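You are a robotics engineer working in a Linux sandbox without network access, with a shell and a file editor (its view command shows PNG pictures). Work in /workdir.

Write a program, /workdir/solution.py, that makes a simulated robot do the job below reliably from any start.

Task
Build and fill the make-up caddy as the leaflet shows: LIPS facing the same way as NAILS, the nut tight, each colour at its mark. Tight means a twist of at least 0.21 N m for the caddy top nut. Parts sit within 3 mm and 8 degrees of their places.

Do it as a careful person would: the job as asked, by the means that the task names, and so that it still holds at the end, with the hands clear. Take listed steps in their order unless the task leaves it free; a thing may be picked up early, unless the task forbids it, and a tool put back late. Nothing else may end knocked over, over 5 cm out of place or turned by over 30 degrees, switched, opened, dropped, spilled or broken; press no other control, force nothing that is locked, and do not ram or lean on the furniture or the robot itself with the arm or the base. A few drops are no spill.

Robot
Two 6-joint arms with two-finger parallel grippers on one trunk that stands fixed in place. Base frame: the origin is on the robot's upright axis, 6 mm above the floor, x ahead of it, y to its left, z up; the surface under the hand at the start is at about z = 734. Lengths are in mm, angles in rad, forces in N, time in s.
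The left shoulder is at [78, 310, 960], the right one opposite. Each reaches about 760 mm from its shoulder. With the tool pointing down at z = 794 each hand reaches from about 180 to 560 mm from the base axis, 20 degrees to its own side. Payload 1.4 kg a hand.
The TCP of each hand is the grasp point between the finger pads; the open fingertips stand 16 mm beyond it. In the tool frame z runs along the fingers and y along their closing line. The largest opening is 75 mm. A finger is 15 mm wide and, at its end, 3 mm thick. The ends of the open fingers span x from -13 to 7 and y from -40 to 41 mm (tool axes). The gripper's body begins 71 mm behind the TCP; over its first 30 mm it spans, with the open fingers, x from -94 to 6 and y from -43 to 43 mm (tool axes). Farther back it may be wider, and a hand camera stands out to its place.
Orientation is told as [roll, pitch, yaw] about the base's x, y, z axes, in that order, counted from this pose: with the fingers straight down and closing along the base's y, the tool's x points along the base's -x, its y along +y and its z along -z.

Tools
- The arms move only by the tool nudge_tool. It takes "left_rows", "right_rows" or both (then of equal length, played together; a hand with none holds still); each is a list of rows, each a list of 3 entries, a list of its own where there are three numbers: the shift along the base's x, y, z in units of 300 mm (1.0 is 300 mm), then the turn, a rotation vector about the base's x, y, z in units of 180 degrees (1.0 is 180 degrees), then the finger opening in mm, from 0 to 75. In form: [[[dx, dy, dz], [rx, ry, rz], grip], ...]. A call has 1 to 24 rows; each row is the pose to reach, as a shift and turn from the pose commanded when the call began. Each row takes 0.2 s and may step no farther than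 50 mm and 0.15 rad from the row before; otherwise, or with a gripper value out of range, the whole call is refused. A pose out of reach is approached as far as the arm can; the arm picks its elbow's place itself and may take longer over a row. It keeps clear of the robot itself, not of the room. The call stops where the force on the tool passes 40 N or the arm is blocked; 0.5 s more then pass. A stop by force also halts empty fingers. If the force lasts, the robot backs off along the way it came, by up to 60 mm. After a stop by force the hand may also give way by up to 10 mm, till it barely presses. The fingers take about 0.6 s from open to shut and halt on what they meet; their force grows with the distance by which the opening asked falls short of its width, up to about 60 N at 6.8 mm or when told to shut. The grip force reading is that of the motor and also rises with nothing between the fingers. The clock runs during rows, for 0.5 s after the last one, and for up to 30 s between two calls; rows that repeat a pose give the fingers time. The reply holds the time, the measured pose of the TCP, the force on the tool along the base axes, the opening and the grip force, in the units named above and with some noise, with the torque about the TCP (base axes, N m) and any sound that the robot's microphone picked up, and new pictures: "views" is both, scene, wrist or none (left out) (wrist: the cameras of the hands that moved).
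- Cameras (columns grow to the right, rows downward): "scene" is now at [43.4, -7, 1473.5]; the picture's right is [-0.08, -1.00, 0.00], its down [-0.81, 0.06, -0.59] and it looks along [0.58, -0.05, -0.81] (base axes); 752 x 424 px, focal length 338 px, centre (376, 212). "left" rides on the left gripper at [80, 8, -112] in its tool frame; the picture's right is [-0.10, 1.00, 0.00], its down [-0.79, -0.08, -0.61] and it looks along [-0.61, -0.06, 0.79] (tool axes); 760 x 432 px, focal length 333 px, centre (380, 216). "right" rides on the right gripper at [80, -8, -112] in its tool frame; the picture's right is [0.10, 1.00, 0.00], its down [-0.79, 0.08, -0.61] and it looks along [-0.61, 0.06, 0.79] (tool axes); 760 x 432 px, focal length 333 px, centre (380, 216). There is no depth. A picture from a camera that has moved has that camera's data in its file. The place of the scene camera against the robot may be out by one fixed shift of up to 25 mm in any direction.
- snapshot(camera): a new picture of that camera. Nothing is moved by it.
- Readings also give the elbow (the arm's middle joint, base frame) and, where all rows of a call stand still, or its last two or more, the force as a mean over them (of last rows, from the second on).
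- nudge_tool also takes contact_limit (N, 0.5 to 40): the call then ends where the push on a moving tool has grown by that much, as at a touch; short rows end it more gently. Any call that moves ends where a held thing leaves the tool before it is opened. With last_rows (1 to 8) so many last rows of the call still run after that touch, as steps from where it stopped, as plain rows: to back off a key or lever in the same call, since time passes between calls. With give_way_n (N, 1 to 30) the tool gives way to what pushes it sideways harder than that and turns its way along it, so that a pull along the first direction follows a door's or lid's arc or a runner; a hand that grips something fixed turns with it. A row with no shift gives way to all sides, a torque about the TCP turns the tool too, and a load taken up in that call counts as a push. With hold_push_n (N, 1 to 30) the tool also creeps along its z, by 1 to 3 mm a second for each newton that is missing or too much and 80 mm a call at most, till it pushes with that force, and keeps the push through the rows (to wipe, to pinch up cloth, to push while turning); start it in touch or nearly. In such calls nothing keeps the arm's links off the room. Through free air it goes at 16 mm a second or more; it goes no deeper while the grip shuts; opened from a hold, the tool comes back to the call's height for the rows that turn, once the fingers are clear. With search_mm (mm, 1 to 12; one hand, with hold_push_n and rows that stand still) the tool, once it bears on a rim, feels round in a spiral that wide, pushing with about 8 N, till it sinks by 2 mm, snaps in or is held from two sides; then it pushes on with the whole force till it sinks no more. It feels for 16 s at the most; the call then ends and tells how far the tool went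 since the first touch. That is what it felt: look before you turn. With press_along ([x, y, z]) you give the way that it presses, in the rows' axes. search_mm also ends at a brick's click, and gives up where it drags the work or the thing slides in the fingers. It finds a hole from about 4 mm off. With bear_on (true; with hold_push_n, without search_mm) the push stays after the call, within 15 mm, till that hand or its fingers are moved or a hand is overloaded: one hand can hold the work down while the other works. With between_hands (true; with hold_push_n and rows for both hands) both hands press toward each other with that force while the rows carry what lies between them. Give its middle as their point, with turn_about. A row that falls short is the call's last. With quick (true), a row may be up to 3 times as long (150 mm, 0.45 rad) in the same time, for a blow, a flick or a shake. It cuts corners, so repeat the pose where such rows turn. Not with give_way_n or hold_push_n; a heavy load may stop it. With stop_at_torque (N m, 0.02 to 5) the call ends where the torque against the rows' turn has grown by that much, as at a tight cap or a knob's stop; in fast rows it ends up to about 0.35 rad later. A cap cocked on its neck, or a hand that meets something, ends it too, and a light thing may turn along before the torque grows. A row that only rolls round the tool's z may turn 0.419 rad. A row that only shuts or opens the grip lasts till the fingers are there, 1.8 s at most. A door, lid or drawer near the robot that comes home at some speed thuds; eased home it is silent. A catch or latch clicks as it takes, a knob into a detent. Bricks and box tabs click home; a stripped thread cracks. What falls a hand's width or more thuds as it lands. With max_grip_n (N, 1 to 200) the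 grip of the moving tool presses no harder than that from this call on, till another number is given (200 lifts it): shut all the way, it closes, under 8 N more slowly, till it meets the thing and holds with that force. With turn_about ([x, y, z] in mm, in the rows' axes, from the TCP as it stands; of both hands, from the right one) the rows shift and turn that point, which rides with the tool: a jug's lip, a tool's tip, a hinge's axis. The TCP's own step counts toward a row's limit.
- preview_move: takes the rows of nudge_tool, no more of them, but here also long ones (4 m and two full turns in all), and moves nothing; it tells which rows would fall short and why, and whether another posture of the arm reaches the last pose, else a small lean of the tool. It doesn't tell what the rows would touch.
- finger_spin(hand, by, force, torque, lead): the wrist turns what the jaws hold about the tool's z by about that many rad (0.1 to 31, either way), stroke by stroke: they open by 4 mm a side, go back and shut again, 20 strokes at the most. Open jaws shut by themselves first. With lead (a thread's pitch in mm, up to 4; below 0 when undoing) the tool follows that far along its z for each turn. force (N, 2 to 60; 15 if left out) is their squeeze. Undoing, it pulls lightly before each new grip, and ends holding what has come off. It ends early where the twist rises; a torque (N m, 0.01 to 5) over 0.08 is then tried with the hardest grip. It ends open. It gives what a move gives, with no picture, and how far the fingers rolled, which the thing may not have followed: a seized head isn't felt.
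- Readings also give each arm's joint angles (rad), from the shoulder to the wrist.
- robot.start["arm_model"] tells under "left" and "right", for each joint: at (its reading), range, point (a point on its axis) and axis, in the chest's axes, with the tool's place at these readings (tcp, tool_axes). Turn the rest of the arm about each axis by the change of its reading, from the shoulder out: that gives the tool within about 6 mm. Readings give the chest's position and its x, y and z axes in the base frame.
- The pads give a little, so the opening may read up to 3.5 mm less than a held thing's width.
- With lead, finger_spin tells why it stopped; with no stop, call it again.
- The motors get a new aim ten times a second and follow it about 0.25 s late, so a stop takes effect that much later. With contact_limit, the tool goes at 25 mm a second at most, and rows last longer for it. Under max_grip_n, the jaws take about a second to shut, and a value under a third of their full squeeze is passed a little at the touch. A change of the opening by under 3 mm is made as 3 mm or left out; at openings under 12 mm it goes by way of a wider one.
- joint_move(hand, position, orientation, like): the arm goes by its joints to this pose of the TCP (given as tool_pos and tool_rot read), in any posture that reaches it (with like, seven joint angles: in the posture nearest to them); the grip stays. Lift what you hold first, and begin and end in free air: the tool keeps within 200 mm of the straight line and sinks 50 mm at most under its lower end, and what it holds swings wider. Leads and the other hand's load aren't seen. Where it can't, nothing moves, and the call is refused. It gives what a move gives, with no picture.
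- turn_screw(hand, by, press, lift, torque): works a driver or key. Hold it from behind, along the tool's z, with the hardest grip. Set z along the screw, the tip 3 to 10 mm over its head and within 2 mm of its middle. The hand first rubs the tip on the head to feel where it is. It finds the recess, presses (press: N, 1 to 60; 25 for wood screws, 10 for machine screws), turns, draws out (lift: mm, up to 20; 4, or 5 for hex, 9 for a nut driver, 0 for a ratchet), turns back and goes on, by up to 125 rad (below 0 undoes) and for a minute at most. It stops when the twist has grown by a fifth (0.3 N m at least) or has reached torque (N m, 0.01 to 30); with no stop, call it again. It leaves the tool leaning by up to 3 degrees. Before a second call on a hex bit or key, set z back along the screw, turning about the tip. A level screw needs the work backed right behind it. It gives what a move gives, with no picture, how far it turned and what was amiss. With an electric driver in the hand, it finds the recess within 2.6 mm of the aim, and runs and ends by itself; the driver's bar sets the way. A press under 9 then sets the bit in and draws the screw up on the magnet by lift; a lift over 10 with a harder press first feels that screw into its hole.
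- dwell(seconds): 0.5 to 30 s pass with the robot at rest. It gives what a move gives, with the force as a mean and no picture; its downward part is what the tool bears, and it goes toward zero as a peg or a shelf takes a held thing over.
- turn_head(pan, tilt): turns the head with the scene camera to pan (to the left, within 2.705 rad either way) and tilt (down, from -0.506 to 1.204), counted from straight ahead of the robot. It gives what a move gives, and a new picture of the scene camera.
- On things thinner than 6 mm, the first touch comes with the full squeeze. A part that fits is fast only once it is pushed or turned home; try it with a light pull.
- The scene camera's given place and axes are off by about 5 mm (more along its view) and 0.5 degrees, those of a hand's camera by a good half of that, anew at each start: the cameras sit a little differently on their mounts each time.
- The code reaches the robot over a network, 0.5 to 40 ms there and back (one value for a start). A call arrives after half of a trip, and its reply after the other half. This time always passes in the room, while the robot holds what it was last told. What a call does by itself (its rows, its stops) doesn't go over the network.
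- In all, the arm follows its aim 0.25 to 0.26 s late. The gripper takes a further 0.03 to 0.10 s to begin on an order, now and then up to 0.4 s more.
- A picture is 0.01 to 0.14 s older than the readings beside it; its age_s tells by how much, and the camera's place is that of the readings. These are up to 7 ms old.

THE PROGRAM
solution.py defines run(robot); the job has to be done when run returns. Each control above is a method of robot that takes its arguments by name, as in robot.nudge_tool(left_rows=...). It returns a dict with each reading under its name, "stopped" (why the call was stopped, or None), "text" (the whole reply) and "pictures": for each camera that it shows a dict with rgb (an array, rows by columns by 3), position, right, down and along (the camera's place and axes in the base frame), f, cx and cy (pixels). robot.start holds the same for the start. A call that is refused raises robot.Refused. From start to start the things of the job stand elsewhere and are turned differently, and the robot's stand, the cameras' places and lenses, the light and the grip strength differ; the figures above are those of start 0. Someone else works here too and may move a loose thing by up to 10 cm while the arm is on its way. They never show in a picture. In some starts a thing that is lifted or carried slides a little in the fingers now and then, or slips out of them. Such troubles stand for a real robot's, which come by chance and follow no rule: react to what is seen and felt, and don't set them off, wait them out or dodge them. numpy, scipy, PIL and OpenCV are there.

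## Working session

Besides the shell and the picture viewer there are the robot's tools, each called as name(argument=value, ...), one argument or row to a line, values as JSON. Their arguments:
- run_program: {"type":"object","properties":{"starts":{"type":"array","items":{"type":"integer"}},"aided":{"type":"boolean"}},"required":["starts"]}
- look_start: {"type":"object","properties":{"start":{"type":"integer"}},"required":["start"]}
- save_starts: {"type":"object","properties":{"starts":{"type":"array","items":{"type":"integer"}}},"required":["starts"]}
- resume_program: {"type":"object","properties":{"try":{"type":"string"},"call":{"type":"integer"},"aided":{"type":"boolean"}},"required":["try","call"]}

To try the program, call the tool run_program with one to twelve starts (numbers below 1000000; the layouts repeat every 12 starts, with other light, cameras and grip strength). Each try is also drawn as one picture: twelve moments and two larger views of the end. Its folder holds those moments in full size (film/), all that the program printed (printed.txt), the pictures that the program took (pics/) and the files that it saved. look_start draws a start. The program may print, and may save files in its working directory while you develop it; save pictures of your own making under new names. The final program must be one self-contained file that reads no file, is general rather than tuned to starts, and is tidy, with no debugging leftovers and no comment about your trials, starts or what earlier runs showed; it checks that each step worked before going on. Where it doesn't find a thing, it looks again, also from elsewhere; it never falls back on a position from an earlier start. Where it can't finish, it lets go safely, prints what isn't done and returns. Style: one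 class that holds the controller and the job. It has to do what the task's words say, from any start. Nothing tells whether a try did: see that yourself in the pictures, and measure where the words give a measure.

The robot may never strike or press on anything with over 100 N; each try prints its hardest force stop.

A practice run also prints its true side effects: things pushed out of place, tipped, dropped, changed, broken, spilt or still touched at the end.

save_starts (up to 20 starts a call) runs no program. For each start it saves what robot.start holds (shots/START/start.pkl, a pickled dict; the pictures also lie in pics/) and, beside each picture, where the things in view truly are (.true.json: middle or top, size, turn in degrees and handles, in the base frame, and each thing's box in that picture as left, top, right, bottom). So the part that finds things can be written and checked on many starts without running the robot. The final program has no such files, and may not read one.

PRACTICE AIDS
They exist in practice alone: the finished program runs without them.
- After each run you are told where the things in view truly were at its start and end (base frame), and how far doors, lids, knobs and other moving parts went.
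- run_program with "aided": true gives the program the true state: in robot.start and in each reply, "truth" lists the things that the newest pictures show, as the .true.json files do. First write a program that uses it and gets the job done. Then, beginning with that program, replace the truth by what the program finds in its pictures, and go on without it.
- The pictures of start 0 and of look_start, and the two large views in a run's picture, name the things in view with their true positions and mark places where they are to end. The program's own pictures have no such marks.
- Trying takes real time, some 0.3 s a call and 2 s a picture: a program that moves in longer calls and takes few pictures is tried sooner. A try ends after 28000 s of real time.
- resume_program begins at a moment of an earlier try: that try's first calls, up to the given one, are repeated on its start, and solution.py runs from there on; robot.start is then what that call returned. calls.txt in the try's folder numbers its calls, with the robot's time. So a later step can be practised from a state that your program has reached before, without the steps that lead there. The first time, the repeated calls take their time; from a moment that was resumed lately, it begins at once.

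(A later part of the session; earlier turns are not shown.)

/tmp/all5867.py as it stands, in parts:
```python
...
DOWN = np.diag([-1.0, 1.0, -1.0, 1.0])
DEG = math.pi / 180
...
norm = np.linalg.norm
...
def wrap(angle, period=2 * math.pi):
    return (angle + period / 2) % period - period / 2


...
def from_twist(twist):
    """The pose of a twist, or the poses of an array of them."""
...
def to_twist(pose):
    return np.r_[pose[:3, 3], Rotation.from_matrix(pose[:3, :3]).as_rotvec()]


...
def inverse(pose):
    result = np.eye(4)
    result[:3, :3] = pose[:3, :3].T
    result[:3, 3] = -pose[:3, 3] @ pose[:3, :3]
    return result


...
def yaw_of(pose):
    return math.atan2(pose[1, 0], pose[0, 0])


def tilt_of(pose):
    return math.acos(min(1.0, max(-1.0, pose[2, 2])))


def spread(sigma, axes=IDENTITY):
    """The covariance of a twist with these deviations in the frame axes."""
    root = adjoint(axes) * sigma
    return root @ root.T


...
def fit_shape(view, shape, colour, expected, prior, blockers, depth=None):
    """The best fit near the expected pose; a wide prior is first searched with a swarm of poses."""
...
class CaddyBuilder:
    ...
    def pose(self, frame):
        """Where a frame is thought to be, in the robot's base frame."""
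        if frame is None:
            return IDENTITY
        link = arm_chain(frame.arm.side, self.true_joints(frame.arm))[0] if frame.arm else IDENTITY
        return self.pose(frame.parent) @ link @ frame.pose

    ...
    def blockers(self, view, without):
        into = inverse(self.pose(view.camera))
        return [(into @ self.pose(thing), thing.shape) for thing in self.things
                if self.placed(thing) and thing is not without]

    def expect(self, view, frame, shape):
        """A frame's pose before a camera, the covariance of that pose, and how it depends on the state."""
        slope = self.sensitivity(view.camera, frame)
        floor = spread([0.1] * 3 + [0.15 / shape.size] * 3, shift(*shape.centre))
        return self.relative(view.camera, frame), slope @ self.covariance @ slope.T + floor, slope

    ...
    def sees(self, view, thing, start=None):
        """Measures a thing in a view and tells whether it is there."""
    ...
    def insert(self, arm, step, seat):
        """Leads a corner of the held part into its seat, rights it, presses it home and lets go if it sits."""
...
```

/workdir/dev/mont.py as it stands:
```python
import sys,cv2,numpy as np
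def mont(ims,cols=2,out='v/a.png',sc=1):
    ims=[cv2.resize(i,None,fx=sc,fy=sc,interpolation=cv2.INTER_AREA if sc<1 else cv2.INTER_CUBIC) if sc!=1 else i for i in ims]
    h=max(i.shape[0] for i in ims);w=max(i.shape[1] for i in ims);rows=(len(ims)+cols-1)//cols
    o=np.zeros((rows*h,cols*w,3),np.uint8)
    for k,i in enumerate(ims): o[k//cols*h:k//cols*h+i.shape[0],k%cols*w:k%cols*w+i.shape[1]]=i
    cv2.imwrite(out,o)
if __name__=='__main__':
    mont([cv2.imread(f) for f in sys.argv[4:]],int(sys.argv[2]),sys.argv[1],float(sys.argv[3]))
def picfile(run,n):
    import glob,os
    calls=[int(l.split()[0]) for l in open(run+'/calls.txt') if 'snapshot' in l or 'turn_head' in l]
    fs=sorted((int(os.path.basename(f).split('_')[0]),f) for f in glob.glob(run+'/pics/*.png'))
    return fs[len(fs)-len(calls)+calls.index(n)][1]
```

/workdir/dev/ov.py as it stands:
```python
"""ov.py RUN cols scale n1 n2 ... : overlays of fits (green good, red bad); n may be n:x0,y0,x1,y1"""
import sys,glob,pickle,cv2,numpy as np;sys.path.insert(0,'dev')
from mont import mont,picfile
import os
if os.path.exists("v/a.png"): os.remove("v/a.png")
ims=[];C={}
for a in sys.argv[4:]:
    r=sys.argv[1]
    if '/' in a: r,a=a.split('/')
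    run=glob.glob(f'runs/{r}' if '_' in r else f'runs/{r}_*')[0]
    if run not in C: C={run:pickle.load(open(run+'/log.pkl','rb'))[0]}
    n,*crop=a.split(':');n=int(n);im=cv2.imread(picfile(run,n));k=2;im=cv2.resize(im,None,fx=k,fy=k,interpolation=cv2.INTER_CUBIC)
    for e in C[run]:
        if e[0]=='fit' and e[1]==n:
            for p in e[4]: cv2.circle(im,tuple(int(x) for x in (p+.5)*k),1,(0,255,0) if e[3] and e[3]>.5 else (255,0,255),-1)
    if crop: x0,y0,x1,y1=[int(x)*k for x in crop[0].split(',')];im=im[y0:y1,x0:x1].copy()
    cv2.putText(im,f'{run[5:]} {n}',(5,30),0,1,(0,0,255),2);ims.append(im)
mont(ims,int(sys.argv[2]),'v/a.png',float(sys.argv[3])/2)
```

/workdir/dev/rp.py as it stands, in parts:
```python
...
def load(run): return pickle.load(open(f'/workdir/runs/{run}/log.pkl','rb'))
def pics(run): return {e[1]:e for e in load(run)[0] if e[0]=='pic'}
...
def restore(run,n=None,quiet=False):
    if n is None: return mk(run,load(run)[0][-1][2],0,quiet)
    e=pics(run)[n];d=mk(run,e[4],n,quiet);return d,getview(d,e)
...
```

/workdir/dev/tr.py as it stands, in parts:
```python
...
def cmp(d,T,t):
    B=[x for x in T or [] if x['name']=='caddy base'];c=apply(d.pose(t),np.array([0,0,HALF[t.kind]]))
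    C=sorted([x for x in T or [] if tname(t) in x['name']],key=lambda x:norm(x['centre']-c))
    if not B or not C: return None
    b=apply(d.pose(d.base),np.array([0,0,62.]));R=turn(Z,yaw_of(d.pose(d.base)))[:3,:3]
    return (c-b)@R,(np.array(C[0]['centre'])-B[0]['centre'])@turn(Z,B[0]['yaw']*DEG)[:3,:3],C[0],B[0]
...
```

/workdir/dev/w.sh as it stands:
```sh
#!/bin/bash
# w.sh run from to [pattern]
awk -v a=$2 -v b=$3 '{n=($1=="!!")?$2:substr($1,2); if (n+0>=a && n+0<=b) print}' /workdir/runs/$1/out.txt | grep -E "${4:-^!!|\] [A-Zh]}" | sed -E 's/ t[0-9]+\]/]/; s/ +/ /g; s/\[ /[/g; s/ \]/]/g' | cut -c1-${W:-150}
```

View /workdir/v/a.png

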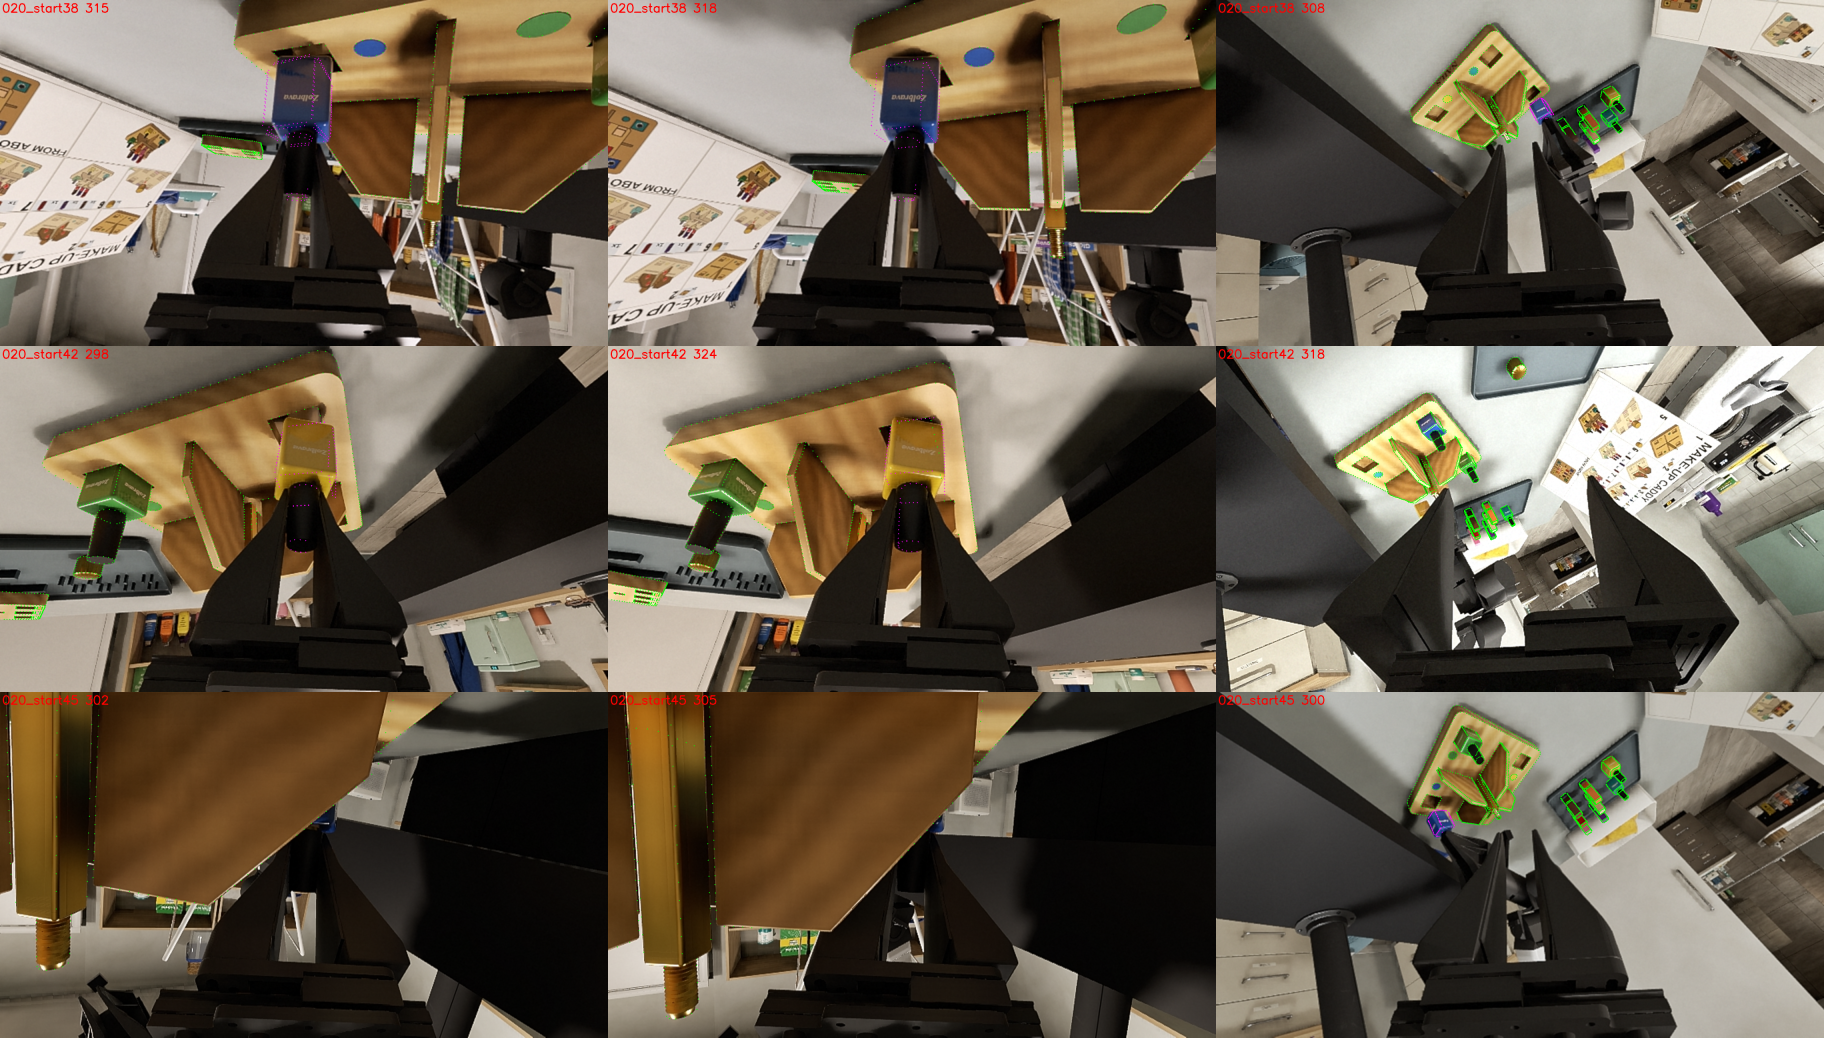

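```bash
cd /workdir && cat > /tmp/t.py <<'E'
import sys; sys.path.insert(0,'/workdir/dev')
from tr import *
for s in range(36,48):
    run=f'020_start{s}';P=pics(run);last=None
    for n,e in P.items():
        arms=e[4]['arms'];held=[a for a in arms if a.held and a.name==e[2]]
        if not any(a.held for a in arms): last=None;pre=n
        if not held or last: continue
        last=1
        d,v=restore(run,n,True);arm=d.arms[e[2]=='right'];t=arm.held
        d.sees(v,d.base)
        ex,prior,_=d.expect(v,t,t.shape);bl=d.blockers(v,t)
        calm=fit_shape(v,t.shape,t.colour,ex,prior,bl)
        wide=fit_shape(v,t.shape,t.colour,ex,prior+spread([5,.5,5,.05,.2,.05],arm.grasp.pose)+spread([0,0,0,0,0,.35*(t.kind=='varnish')]),bl)
        r=cmp(d,e[5],t)
        if not wide: print(s,n,t.name,'none');continue
        tw=to_twist(inverse(arm.grasp.pose)@from_twist(wide.twist)@arm.grasp.pose)*[1,1,1,57.3,57.3,57.3]
        dy=r and wrap(r[2]['yaw']-yaw_of(d.pose(t))/DEG,90)
        if t.kind=='varnish' or norm(tw)>4 or (r and norm(r[1]-r[0])>4):
            print(s,n,t.name[:10],'gy%d'%wrap(yaw_of(arm.grasp.pose@DOWN)/DEG+.01,90),'t%d'%round(180-tilt_of(arm.grasp.pose)/DEG),'%.2f>%.2f'%(calm.edges if calm else 0,wide.edges),np.rint(tw).astype(int),r and ('T',np.rint(r[1]-r[0]).astype(int).tolist(),'y%d'%dy,'t%d'%(r[2]['tilt']-tilt_of(d.pose(t))/DEG)))
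E
python3 /tmp/t.py | sed -E "s/ +/ /g; s/[',]//g"
```

```text
36 147 divider gy0 t25 0.93>0.97 [-1 0 0 1 -7 1] (T [-1 0 0] y0 t1)
36 173 divider gy0 t5 0.82>0.88 [-3 0 0 0 -5 -1] (T [0 -1 0] y0 t0)
36 199 divider gy0 t5 0.93>0.86 [-3 1 2 -1 -4 0] (T [0 1 -3] y0 t0)
36 237 green varn gy10 t25 0.83>0.83 [0 0 0 0 0 0] (T [0 0 0] y0 t0)
36 277 blue varni gy-29 t25 0.84>0.84 [0 0 0 0 0 0] (T [-1 -1 0] y0 t0)
36 309 yellow var gy20 t20 0.81>0.81 [ 0 0 -1 0 0 1] (T [0 1 -1] y0 t0)
36 339 teal varni gy-29 t20 0.81>0.81 [-1 0 1 0 0 0] (T [1 0 0] y1 t0)
37 278 divider gy0 t15 0.87>0.89 [ 0 0 0 -4 -2 1] (T [2 2 -3] y0 t0)
37 350 green varn gy-29 t20 0.78>0.79 [-1 0 1 0 0 1] (T [-1 0 0] y0 t0)
37 380 blue varni gy20 t20 0.79>0.79 [ 0 0 1 0 0 -1] (T [0 0 0] y0 t0)
37 476 yellow var gy0 t20 0.69>0.69 [ 0 0 0 0 -1 1] (T [-1 -1 0] y0 t0)
37 621 teal varni gy-39 t20 0.69>0.69 [ 0 -1 -1 0 -1 1] (T [0 0 0] y0 t0)
38 165 divider gy0 t30 0.91>0.90 [-1 -1 4 0 0 0] (T [1 -1 0] y0 t0)
38 261 green varn gy0 t40 0.85>0.85 [-1 0 0 -1 0 -1] (T [8 -5 4] y1 t0)
38 292 blue varni gy-29 t40 0.29>0.84 [ 4 1 2 13 0 16] (T [6 -4 -1] y-19 t0)
38 397 blue varni gy10 t20 0.85>0.85 [ 1 0 -2 0 -1 0] (T [1 0 0] y0 t0)
38 437 yellow var gy10 t30 0.84>0.83 [ 3 0 0 -3 0 -6] (T [4 -1 -2] y6 t1)
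38 472 teal varni gy-19 t30 0.83>0.82 [1 0 0 1 0 1] (T [3 -1 -1] y0 t0)
39 217 green varn gy0 t20 0.87>0.87 [-1 0 1 0 0 1] (T [0 0 1] y-1 t0)
39 243 blue varni gy-9 t25 0.53>0.65 [ 3 1 1 7 1 14] (T [-1 -3 -2] y-18 t0)
39 336 blue varni gy-39 t20 0.81>0.81 [-2 0 2 -1 0 -3] (T [1 2 -1] y1 t0)
39 364 yellow var gy-29 t20 0.76>0.77 [0 1 0 1 0 1] (T [0 0 -1] y0 t0)
39 403 teal varni gy-19 t20 0.80>0.79 [-1 1 1 0 0 1] (T [-1 0 -1] y0 t0)
39 430 tier gy0 t50 0.81>0.51 [5 0 6 1 7 1] (T [-1 2 1] y-2 t0)
40 131 divider gy0 t25 0.88>0.93 [ 0 -1 -1 2 -9 1] (T [0 -1 0] y0 t0)
40 207 divider gy0 t25 0.88>0.92 [ 0 -1 0 2 -7 2] (T [0 0 -1] y0 t0)
40 243 green varn gy40 t55 0.88>0.88 [-1 0 1 0 0 1] (T [1 1 0] y-1 t0)
40 269 blue varni gy-29 t40 0.87>0.87 [ 0 0 0 0 0 -1] (T [0 0 0] y1 t0)
40 299 yellow var gy0 t25 0.89>0.89 [0 0 0 0 0 0] (T [0 0 -1] y0 t0)
40 330 teal varni gy-19 t30 0.82>0.82 [0 0 0 1 0 1] (T [0 0 -1] y1 t0)
41 242 green varn gy10 t30 0.78>0.77 [0 0 0 1 0 1] (T [0 0 0] y-1 t0)
41 312 blue varni gy-39 t30 0.83>0.84 [0 1 0 3 0 3] (T [-1 -1 0] y-2 t0)
41 340 yellow var gy20 t20 0.71>0.70 [-3 0 2 0 2 0] (T [0 1 -1] y0 t0)
41 387 teal varni gy-9 t20 0.72>0.72 [-4 0 3 -1 3 -3] (T [-1 1 0] y3 t0)
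41 538 brown lips gy0 t25 0.82>0.76 [-5 0 0 -1 9 0] (T [-1 1 0] y1 t0)
41 595 red lipsti gy0 t25 0.71>0.75 [-1 1 1 -3 1 -7] (T [0 1 0] y2 t0)
42 187 divider gy0 t15 0.91>0.95 [ 1 0 6 0 -5 0] (T [0 2 -1] y0 t0)
42 229 green varn gy0 t25 0.84>0.83 [-2 0 2 0 1 1] (T [0 -1 0] y0 t0)
42 257 blue varni gy-29 t25 0.86>0.86 [0 0 1 0 0 0] (T [0 1 -1] y2 t0)
42 294 yellow var gy-19 t20 0.45>0.78 [ 5 2 -2 8 0 23] (T [5 -2 -1] y-24 t0)
42 386 yellow var gy-19 t20 0.66>0.69 [ 0 0 0 3 -1 4] (T [-1 0 -1] y-4 t0)
42 416 teal varni gy10 t45 0.81>0.76 [-1 0 0 1 0 0] (T [-1 0 0] y0 t0)
42 468 nut gy-44 t0 0.68>0.79 [ 4 1 8 5 -24 0] None
43 116 divider gy0 t10 0.94>0.97 [-2 0 0 0 -5 0] (T [1 0 -1] y0 t0)
43 146 divider gy0 t25 0.68>0.79 [ 0 1 -10 3 -10 2] (T [0 1 -1] y-1 t0)
43 216 green varn gy0 t30 0.62>0.72 [-1 0 3 0 -1 5] (T [-2 -1 -2] y-5 t-1)
43 245 blue varni gy-29 t30 0.87>0.86 [-1 0 1 -1 0 -2] (T [0 0 -2] y2 t0)
43 269 yellow var gy-39 t20 0.79>0.79 [-1 0 0 0 0 -1] (T [1 2 0] y1 t0)
43 297 teal varni gy40 t20 0.79>0.80 [ 0 0 -1 0 0 1] (T [0 0 -1] y0 t0)
44 88 divider gy0 t20 0.80>0.88 [ 1 -1 -1 3 -9 2] (T [0 1 0] y0 t0)
44 217 green varn gy0 t35 0.85>0.85 [-2 0 -1 1 -1 1] (T [1 1 2] y-2 t0)
44 246 blue varni gy-9 t35 0.81>0.69 [-3 0 10 3 3 1] (T [0 0 -2] y0 t0)
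44 268 yellow var gy10 t20 0.85>0.85 [ 0 0 -1 0 0 1] (T [1 1 0] y-1 t0)
44 304 teal varni gy-19 t20 0.70>0.69 [ 0 0 -1 0 0 1] (T [0 0 0] y0 t0)
44 335 tier gy0 t60 0.36>0.86 [ -4 0 9 0 -12 0] (T [-12 2 1] y1 t4)
45 180 divider gy0 t15 0.84>0.79 [ 3 0 1 0 -4 0] (T [0 1 2] y0 t0)
45 259 green varn gy0 t40 0.82>0.82 [ 0 0 0 0 -1 0] (T [-1 0 0] y0 t0)
45 287 blue varni gy0 t50 0.71>0.81 [ 1 0 2 -9 1 -7] (T [-2 1 -2] y10 t1)
45 377 blue varni gy0 t50 0.85>0.84 [-2 0 2 -1 -1 1] (T [0 1 0] y0 t1)
45 402 yellow var gy0 t25 0.83>0.83 [-1 0 2 -1 1 -1] (T [-1 0 0] y2 t0)
45 428 teal varni gy-19 t30 0.83>0.83 [ 0 0 0 0 -1 -1] (T [0 1 0] y0 t0)
46 138 divider gy0 t25 0.76>0.87 [ 0 -1 0 3 -15 1] (T [0 1 1] y0 t0)
46 231 divider gy0 t10 0.92>0.92 [-1 0 0 0 -4 0] (T [0 1 0] y0 t0)
46 269 green varn gy-29 t20 0.79>0.79 [ 0 0 0 0 -1 0] (T [0 -1 0] y1 t0)
46 311 blue varni gy-29 t25 0.76>0.77 [-2 0 3 0 2 -1] (T [1 0 -1] y1 t0)
46 338 yellow var gy30 t20 0.82>0.82 [ 0 0 1 0 0 -1] (T [0 0 0] y0 t0)
46 364 teal varni gy40 t20 0.80>0.78 [ 0 -1 0 -1 0 -3] (T [-1 0 0] y1 t0)
47 152 divider gy0 t25 0.74>0.80 [ 1 0 0 1 -7 0] (T [2 -1 0] y1 t0)
47 246 divider gy0 t30 0.95>0.87 [-2 0 0 0 -6 -1] (T [3 0 1] y0 t0)
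```

```bash
cd /workdir && dev/w.sh 020_start36 214 225 'TAKE|TOOK|green|glide|shake'; echo;  dev/w.sh 020_start41 360 371 'TAKE|TOOK|teal|glide|shake'; echo; dev/w.sh 020_start37 602 611 'TAKE|TOOK|teal|glide|shake'; echo; dev/w.sh 020_start39 455 500 'TAKE|TOOK|nut|glide|shake'; echo; dev/w.sh 020_start46 378 422 'TAKE|TOOK|tier|glide|shake'
```

```text
[214] . r green varnish q0.83 e0.84 p0.83 sh1.00 s1.7 d2.1 r0.2 
[215] glide [0. -2.6 4.] [0.1 -0.2 -0.2]
[216] shake [0.2 0.6 0.7] [0.2 0.1 -0.1] [0.1 -3.6 10.7 -7.9 2.7 -2.2]
[217] . r green varnish q0.81 e0.83 p0.83 sh1.00 s1.9 d1.1 r0.4 
[218] glide [-1.5 1.4 -3.5] [0.1 0.4 0.]
[219] shake [-0.6 -0.1 -1.5] [-0.4 0.4 0.1] [-0.9 -8.1 14.5 -11.9 -3.4 1.3]
[220] . r green varnish q0.79 e0.82 p0.87 sh1.00 s2.9 d0.9 r0.5 
[224] glide [-2.7 0.2 -4.9] [-0. 0.6 0.]
[224] TOOK False 41.6 [-0. 1.1 0.7 0.9 1.7 0.2]
[224] TAKE green varnish right [638.3 -321.5 753.6] yaw 84.5 tilt 0.3 tilt 25 [-0.6 3.6 59.3]

[360] . r teal varnish q0.77 e0.78 p0.82 sh1.00 s1.1 d0.8 r0.2 
[361] glide [1.4 1.8 5.4] [-0.1 -0.6 0.2]
[362] shake [1.4 2.1 0.8] [-0. -0.3 0.2] [-8.5 7.8 -28.8 29.3 -14.4 -17.3]
[363] shake [-2.5 -0. -4.6] [-0.1 0.5 0.2] [-5.7 6.2 -44.3 35.9 -12.9 -13.]
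[364] shake [0.3 2.8 1.8] [-0. -0.2 0.1] [-9. 10. -40.1 33.4 -13.7 -16.8]
[365] shake [-1.1 0.6 -1.8] [-0.2 0.2 -0.1] [-7.4 8.2 -45.9 35.9 -16.2 -18.]
[366] . r teal varnish q0.81 e0.81 p0.85 sh1.00 s0.7 d0.4 r0.2 
[370] glide [-3.4 4.1 -9.4] [-0.3 0.3 -0.2]
[370] TOOK False 41.6 [0.1 1. 0.9 0.9 1.6 -0.1]
[370] TAKE teal varnish right [610.6 -271. 750.1] yaw 10.4 tilt 0.4 tilt 20 [-3.7 0.7 59.6]

[602] shake [-2.3 -0.6 -0.6] [0.1 0.4 -0.1] [1.5 -1.3 0.6 -5.8 -2.5 1.]
[603] . r teal varnish q0.52 e0.60 p0.73 sh1.00 s4.4 d2.9 r0.5 
[607] glide [-1.5 2.4 -5.5] [0.6 0.7 0.]
[607] TOOK False 41.7 [-0.6 0.8 1.2 1.1 1.2 -1.5]
[607] TAKE teal varnish right [454.5 -560.4 750.2] yaw -10.6 tilt 0.4 tilt 20 [-1.9 3.3 59.6]
[610] . r teal varnish q0.70 e0.78 p0.82 sh1.00 s4.3 d5.5 r31.0 
[610] TOOK False 41.7 [-0.6 0.7 1.4 0.8 1.8 0.7]
[610] TAKE teal varnish right [451.3 -565.1 751.2] yaw -41.4 tilt 0.4 tilt 20 [-2.4 -2.9 59.6]

[455] glide [-3.3 0.1 -9.3] [0.2 0.9 -0.1]
[455] HOVER nut (0, 0)
[456] SETBACK nut it slipped out of the fingers ['start_nut', 'hover', 'watch']
[456] LOST nut [450.4 86.9 845.6] yaw 8.9 tilt 1.6
[459] hunt nut False 0.79 
[459] . l nut q0.79 e0.79 p0.97 sh1.00 s1.0 d5.0 r29.3 
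[459] hunt nut True 0.79 [545. 3.7 734.7] yaw 29.3 tilt 0.1
[461] . l nut q0.60 e0.61 p0.97 sh0.94 s1.4 d0.8 r14.4 
[463] . l nut q0.50 e0.51 p0.98 sh1.00 s1.1 d0.4 r0.9 BAD
[463] . l nut q0.77 e0.77 p0.99 sh1.00 s1.4 d2.8 r0.4 
[463] TAKE nut left [547.7 4.2 734.5] yaw 15.2 tilt 0.1 tilt 20 [-1.3 1.3 21.3]
[466] . l nut q0.35 e0.38 p0.94 sh1.00 s2.3 d2.0 r3.0 BAD
[466] . l nut q0.46 e0.47 p0.87 sh1.00 s1.6 d2.9 r0.7 BAD
[467] glide [1.5 0.2 2.6] [-0.5 -0.2 0.1]
[468] shake [0.6 0.8 0.9] [-0.4 0.3 0.2] [1.9 -3.5 8.4 -7.8 5.9 -1.1]
[469] . l nut q0.35 e0.35 p0.92 sh1.00 s0.4 d0.7 r0.8 BAD
[469] . l nut q0.36 e0.37 p0.93 sh1.00 s1.2 d3.3 r1.4 BAD
[469] hunt nut False 0.41 
[469] TOOK False 52.0 [0.6 1.2 0.7 0.8 1.6 0.]
[472] hunt nut False 0.71 
[472] . l nut q0.71 e0.71 p0.95 sh1.00 s0.3 d1.5 r6.7 
[472] hunt nut True 0.71 [543.5 3.9 734.7] yaw 6.7 tilt 0.1
[474] . l nut q0.75 e0.77 p0.77 sh1.00 s2.3 d2.2 r0.9 
[474] TAKE nut left [543.5 3.5 734.5] yaw 5.8 tilt 0.2 tilt 20 [-1.3 1.3 21.3]
[477] . l nut q0.45 e0.46 p0.88 sh1.00 s1.3 d0.7 r2.7 BAD
[477] . l nut q0.40 e0.41 p0.89 sh1.00 s0.8 d0.9 r4.7 BAD
[478] glide [2.1 1.5 5.4] [-0.4 -0.4 0.4]
[479] shake [1.6 1.1 3.] [-0.2 -0.1 0.2] [2.8 -1.7 15.1 -13.1 4.7 -0.8]
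[480] shake [-1.4 3.2 -6.1] [0.3 0.7 0.2] [3.8 -9.1 4.5 -8.6 5. -0.6]
[481] . l nut q0.42 e0.43 p0.87 sh1.00 s1.3 d1.7 r1.8 BAD
[481] . l nut q0.39 e0.39 p0.86 sh1.00 s0.7 d1.2 r4.0 BAD
[481] hunt nut False 0.52 
[481] hunt nut False 0.52 
[481] TOOK False 52.0 [0.6 1.2 0.8 0.8 1.6 -0.1]
[484] hunt nut False 0.68 
[484] . l nut q0.67 e0.68 p0.97 sh1.00 s0.9 d1.6 r23.4 
[484] hunt nut True 0.67 [545.8 3.6 734.8] yaw -13.4 tilt 0.2
[486] . l nut q0.80 e0.82 p0.77 sh1.00 s2.5 d2.4 r0.2 
[488] . l nut q0.47 e0.49 p0.98 sh1.00 s2.1 d0.9 r0.3 BAD
[488] . l nut q0.78 e0.79 p0.99 sh1.00 s1.7 d3.3 r0.5 
[488] TAKE nut left [549. 4.6 734.6] yaw -13.6 tilt 0.5 tilt 20 [-1.8 0.5 21.3]
[491] . l nut q0.33 e0.36 p0.97 sh1.00 s3.0 d3.2 r3.5 BAD
[491] . l nut q0.34 e0.35 p0.98 sh1.00 s1.2 d2.5 r2.2 BAD
[491] hunt nut False 0.47 
[491] TOOK False 52.0 [0.6 1.2 0.6 0.9 1.6 0.]
[494] hunt nut False 0.71 
[494] . l nut q0.73 e0.73 p0.97 sh1.00 s0.3 d7.2 r5.1 
[494] hunt nut True 0.73 [546. 3. 734.8] yaw -5.1 tilt 0.2
[496] . l nut q0.77 e0.78 p0.75 sh1.00 s1.6 d1.5 r1.2 
[496] TAKE nut left [545.9 2.8 734.7] yaw -6.4 tilt 0.3 tilt 20 [-1.6 0.9 21.3]
[499] . l nut q0.37 e0.37 p0.91 sh1.00 s0.9 d0.6 r0.4 BAD
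[499] . l nut q0.40 e0.40 p0.96 sh1.00 s0.7 d0.7 r1.6 BAD
[499] hunt nut False 0.46 
[499] TOOK False 52.0 [0.6 1.2 0.7 0.8 1.6 -0.1]

[379] glide [-1.7 -1.3 -4.5] [-0.2 0.6 0.]
[380] . r tier q0.92 e0.92 p0.95 sh0.73 s0.7 d1.0 r0.1 
[380] TAKE tier left [680.5 182. 750.9] yaw -178.7 tilt 15.2 tilt 60 [6.1 -0. 24.5]
[384] . l tier q0.10 e0.12 p0.61 sh0.80 s2.0 d1.2 r0.4 BAD
[384] . l tier q0.22 e0.28 p0.84 sh0.93 s3.7 d15.4 r3.5 BAD
[384] . l tier q0.89 e0.90 p0.80 sh1.00 s1.3 d10.1 r10.3 
[384] hunt tier True 0.89 [733.2 158.7 740.8] yaw 175.5 tilt 9.0
[384] TOOK False 51.1 [0.2 1.1 1. 0.3 1.7 0.1]
[384] TAKE tier left [733.2 158.7 740.8] yaw 175.5 tilt 9.0 tilt 55 [45.8 -0. 24.5]
[387] . l tier q0.19 e0.25 p0.80 sh1.00 s3.7 d13.5 r1.1 BAD
[387] . l tier q0.21 e0.27 p0.92 sh1.00 s3.8 d15.3 r2.2 BAD
[387] hunt tier False 0.65 
[387] hunt tier False 0.65 
[387] TOOK False 51.1 [0.2 1.1 0.9 0.3 1.7 0.1]
[390] . l tier q0.88 e0.88 p0.65 sh1.00 s0.2 d4.7 r4.0 
[390] hunt tier True 0.88 [747. 150.7 732.6] yaw 176.0 tilt 0.2
[392] . l tier q0.92 e0.92 p0.68 sh1.00 s0.9 d1.6 r0.2 
[392] TAKE tier left [747.6 151.3 732.2] yaw 176.1 tilt 0.2 tilt 50 [45.3 -0. 24.4]
[395] . l tier q0.69 e0.84 p0.42 sh0.99 s2.0 d1.2 r0.4 
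[396] glide [2.9 3.2 6.] [-0.5 -0.3 0.2]
[397] shake [-1.1 1.1 -3.3] [0.1 0.4 -0.] [0.7 -4.4 1.1 -3.9 0.8 0.9]
[398] shake [-0.1 0.5 -0.2] [-0.1 -0. 0.1] [0.7 -1.3 -3.7 1.2 0.8 -1.1]
[399] . l tier q0.50 e0.72 p0.34 sh0.92 s1.2 d1.3 r0.2 BAD
[399] . l tier q0.51 e0.71 p0.34 sh0.92 s0.5 d1.4 r0.3 BAD
[400] glide [4.8 -1.6 10.9] [-0.4 -1.2 -0.]
[401] shake [2.5 0.9 3.1] [-0.4 -0.6 0.] [2.3 0.2 -0.7 6.7 4.7 -1.6]
[402] shake [1.5 2.2 1.5] [-0.1 -0.3 0.2] [3.2 1.1 -1.9 9.1 2.7 -0.5]
[403] shake [1.5 -0.2 1.4] [0.1 -0.3 0.2] [1. -1.3 5.1 7.1 -0.9 -0.8]
[404] . l tier q0.21 e0.69 p0.08 sh0.72 s1.1 d2.2 r0.5 BAD
[404] . l tier q0.10 e0.54 p0.12 sh0.71 s1.9 d4.1 r2.2 BAD
[404] . l tier q0.47 e0.47 p0.92 sh0.60 s0.6 d24.7 r8.6 BAD
[404] hunt tier False 0.47 
[405] glide [-5.5 2.8 -13.] [0.4 1.5 0.1]
[405] TOOK False 51.1 [0.2 1.2 0.9 0.1 1.7 0.1]
[408] . l tier q0.91 e0.91 p0.70 sh1.00 s0.1 d3.2 r3.6 
[408] hunt tier True 0.91 [753.1 150.2 734.] yaw 176.4 tilt 0.3
[410] . l tier q0.93 e0.94 p0.68 sh1.00 s0.5 d1.6 r0.2 
[410] TAKE tier left [752.8 150.6 733.4] yaw 176.4 tilt 0.2 tilt 50 [45.3 -0. 24.4]
[413] . l tier q0.70 e0.82 p0.43 sh1.00 s1.4 d1.0 r0.2 
[414] glide [0. 3.1 2.5] [0. 0.1 0.2]
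[415] shake [-2.2 2. -3.9] [0.1 0.5 0.] [2.2 0.3 -9.8 10.5 1.7 -0.2]
[416] shake [-1.7 0.8 -3.1] [0.1 0.6 -0.] [1.5 -3.8 -3.2 0.3 1.8 0.4]
[417] . l tier q0.62 e0.76 p0.42 sh0.88 s0.9 d2.0 r0.2 
[418] glide [2.6 -0.5 8.] [-0. -0.6 0.]
[419] shake [0.8 -0.4 0.9] [-0. -0.3 -0.] [0.5 -2.3 -3.3 6.5 0.5 0.6]
[420] . l tier q0.09 e0.55 p0.11 sh0.72 s2.2 d4.6 r0.6 BAD
[420] . l tier q0.11 e0.57 p0.13 sh0.71 s3.4 d4.0 r3.0 BAD
[420] . l tier q0.96 e0.96 p0.90 sh0.38 s0.9 d30.0 r6.6 
[420] hunt tier True 0.96 [884.1 144. 730.9] yaw -166.1 tilt 5.1
[421] glide [-2.1 0. -7.3] [0.1 0.6 -0.1]
[421] TOOK False 51.1 [0.2 1.2 0.9 0.1 1.7 0.1]
[421] SETBACK tier it cannot be taken where it is []
[421] SETBACK tier it cannot be taken where it is []
[421] SETBACK tier it cannot be taken where it is []
[421] SETBACK tier it cannot be taken where it is []
[421] SETBACK tier it cannot be taken where it is []
[421] SETBACK tier it cannot be taken where it is []
```

```bash
cd /workdir && python3 dev/ov.py 020_start39 3 0.8 461 469 020_start41/366 020_start46/384 020_start46/395 020_start46/404 020_start46/420 020_start36/220 020_start37/603; python3 - <<'E'
import pickle
for run,ns in (('36',range(220,225)),('41',range(366,371)),('37',range(603,608))):
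    ev,log=pickle.load(open(f'runs/020_start{run}/log.pkl','rb'))
    for n,name,k,r in log:
        if n in ns: print(run,n,name,r.get('right_finger_gap'),r.get('right_grip_force'),r.get('right_contact_force'),r.get('right_tool_pos'))
ev,log=pickle.load(open(f'runs/020_start46/log.pkl','rb'))
for e in ev:
    if e[0]=='pic' and e[1]>=380: print(e[1],[(t['centre'],t['yaw'],t['tilt']) for t in e[5] if 'tier' in t['name']])
E
```

```text
36 220 snapshot None None None None
36 221 nudge_tool 28.8 59.7 [0.4, -0.8, 1.2] [633.2, -320.9, 812.9]
36 222 nudge_tool 28.8 60.1 [3.3, -0.2, 2.1] [633.3, -321.1, 812.5]
36 223 nudge_tool 41.6 0.0 [1.3, 0.0, 0.6] [633.2, -321.2, 812.6]
36 224 nudge_tool 41.6 0.0 [-10.3, 1.2, -1.4] [630.3, -321.3, 858.9]
41 366 snapshot None None None None
41 367 nudge_tool 28.6 51.0 [-1.5, 0.1, -0.3] [605.8, -265.8, 812.6]
41 368 nudge_tool 28.6 51.3 [-2.1, -1.0, 3.6] [605.4, -264.4, 812.0]
41 369 nudge_tool 41.6 0.1 [1.5, 0.1, 0.7] [604.8, -264.0, 811.1]
41 370 nudge_tool 41.6 0.0 [4.1, 0.7, 0.2] [601.2, -259.9, 851.2]
37 603 snapshot None None None None
37 604 nudge_tool 28.8 51.2 [-1.8, 1.8, 0.9] [442.2, -567.3, 811.7]
37 605 nudge_tool 28.8 50.8 [1.7, -0.6, 0.0] [442.0, -567.6, 811.8]
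37 606 nudge_tool 41.7 0.1 [1.1, -1.8, 0.2] [441.6, -568.0, 811.9]
37 607 nudge_tool 41.7 0.1 [4.1, -3.9, 0.3] [439.8, -566.1, 852.3]
380 [([688.0, 189.0, 761.0], -179.0, 15)]
384 [([741.0, 165.0, 753.0], 175.0, 9)]
387 [([752.0, 159.0, 744.0], 176.0, 0)]
390 [([752.0, 159.0, 744.0], 176.0, 0)]
392 [([752.0, 159.0, 744.0], 176.0, 0)]
395 [([752.0, 159.0, 744.0], 176.0, 0)]
399 [([752.0, 159.0, 744.0], 176.0, 0)]
404 [([756.0, 158.0, 744.0], 177.0, 0)]
408 [([755.0, 159.0, 744.0], 177.0, 0)]
410 [([755.0, 159.0, 744.0], 177.0, 0)]
413 [([755.0, 159.0, 744.0], 177.0, 0)]
417 [([755.0, 159.0, 744.0], 177.0, 0)]
420 [([759.0, 158.0, 744.0], 176.0, 0)]
```

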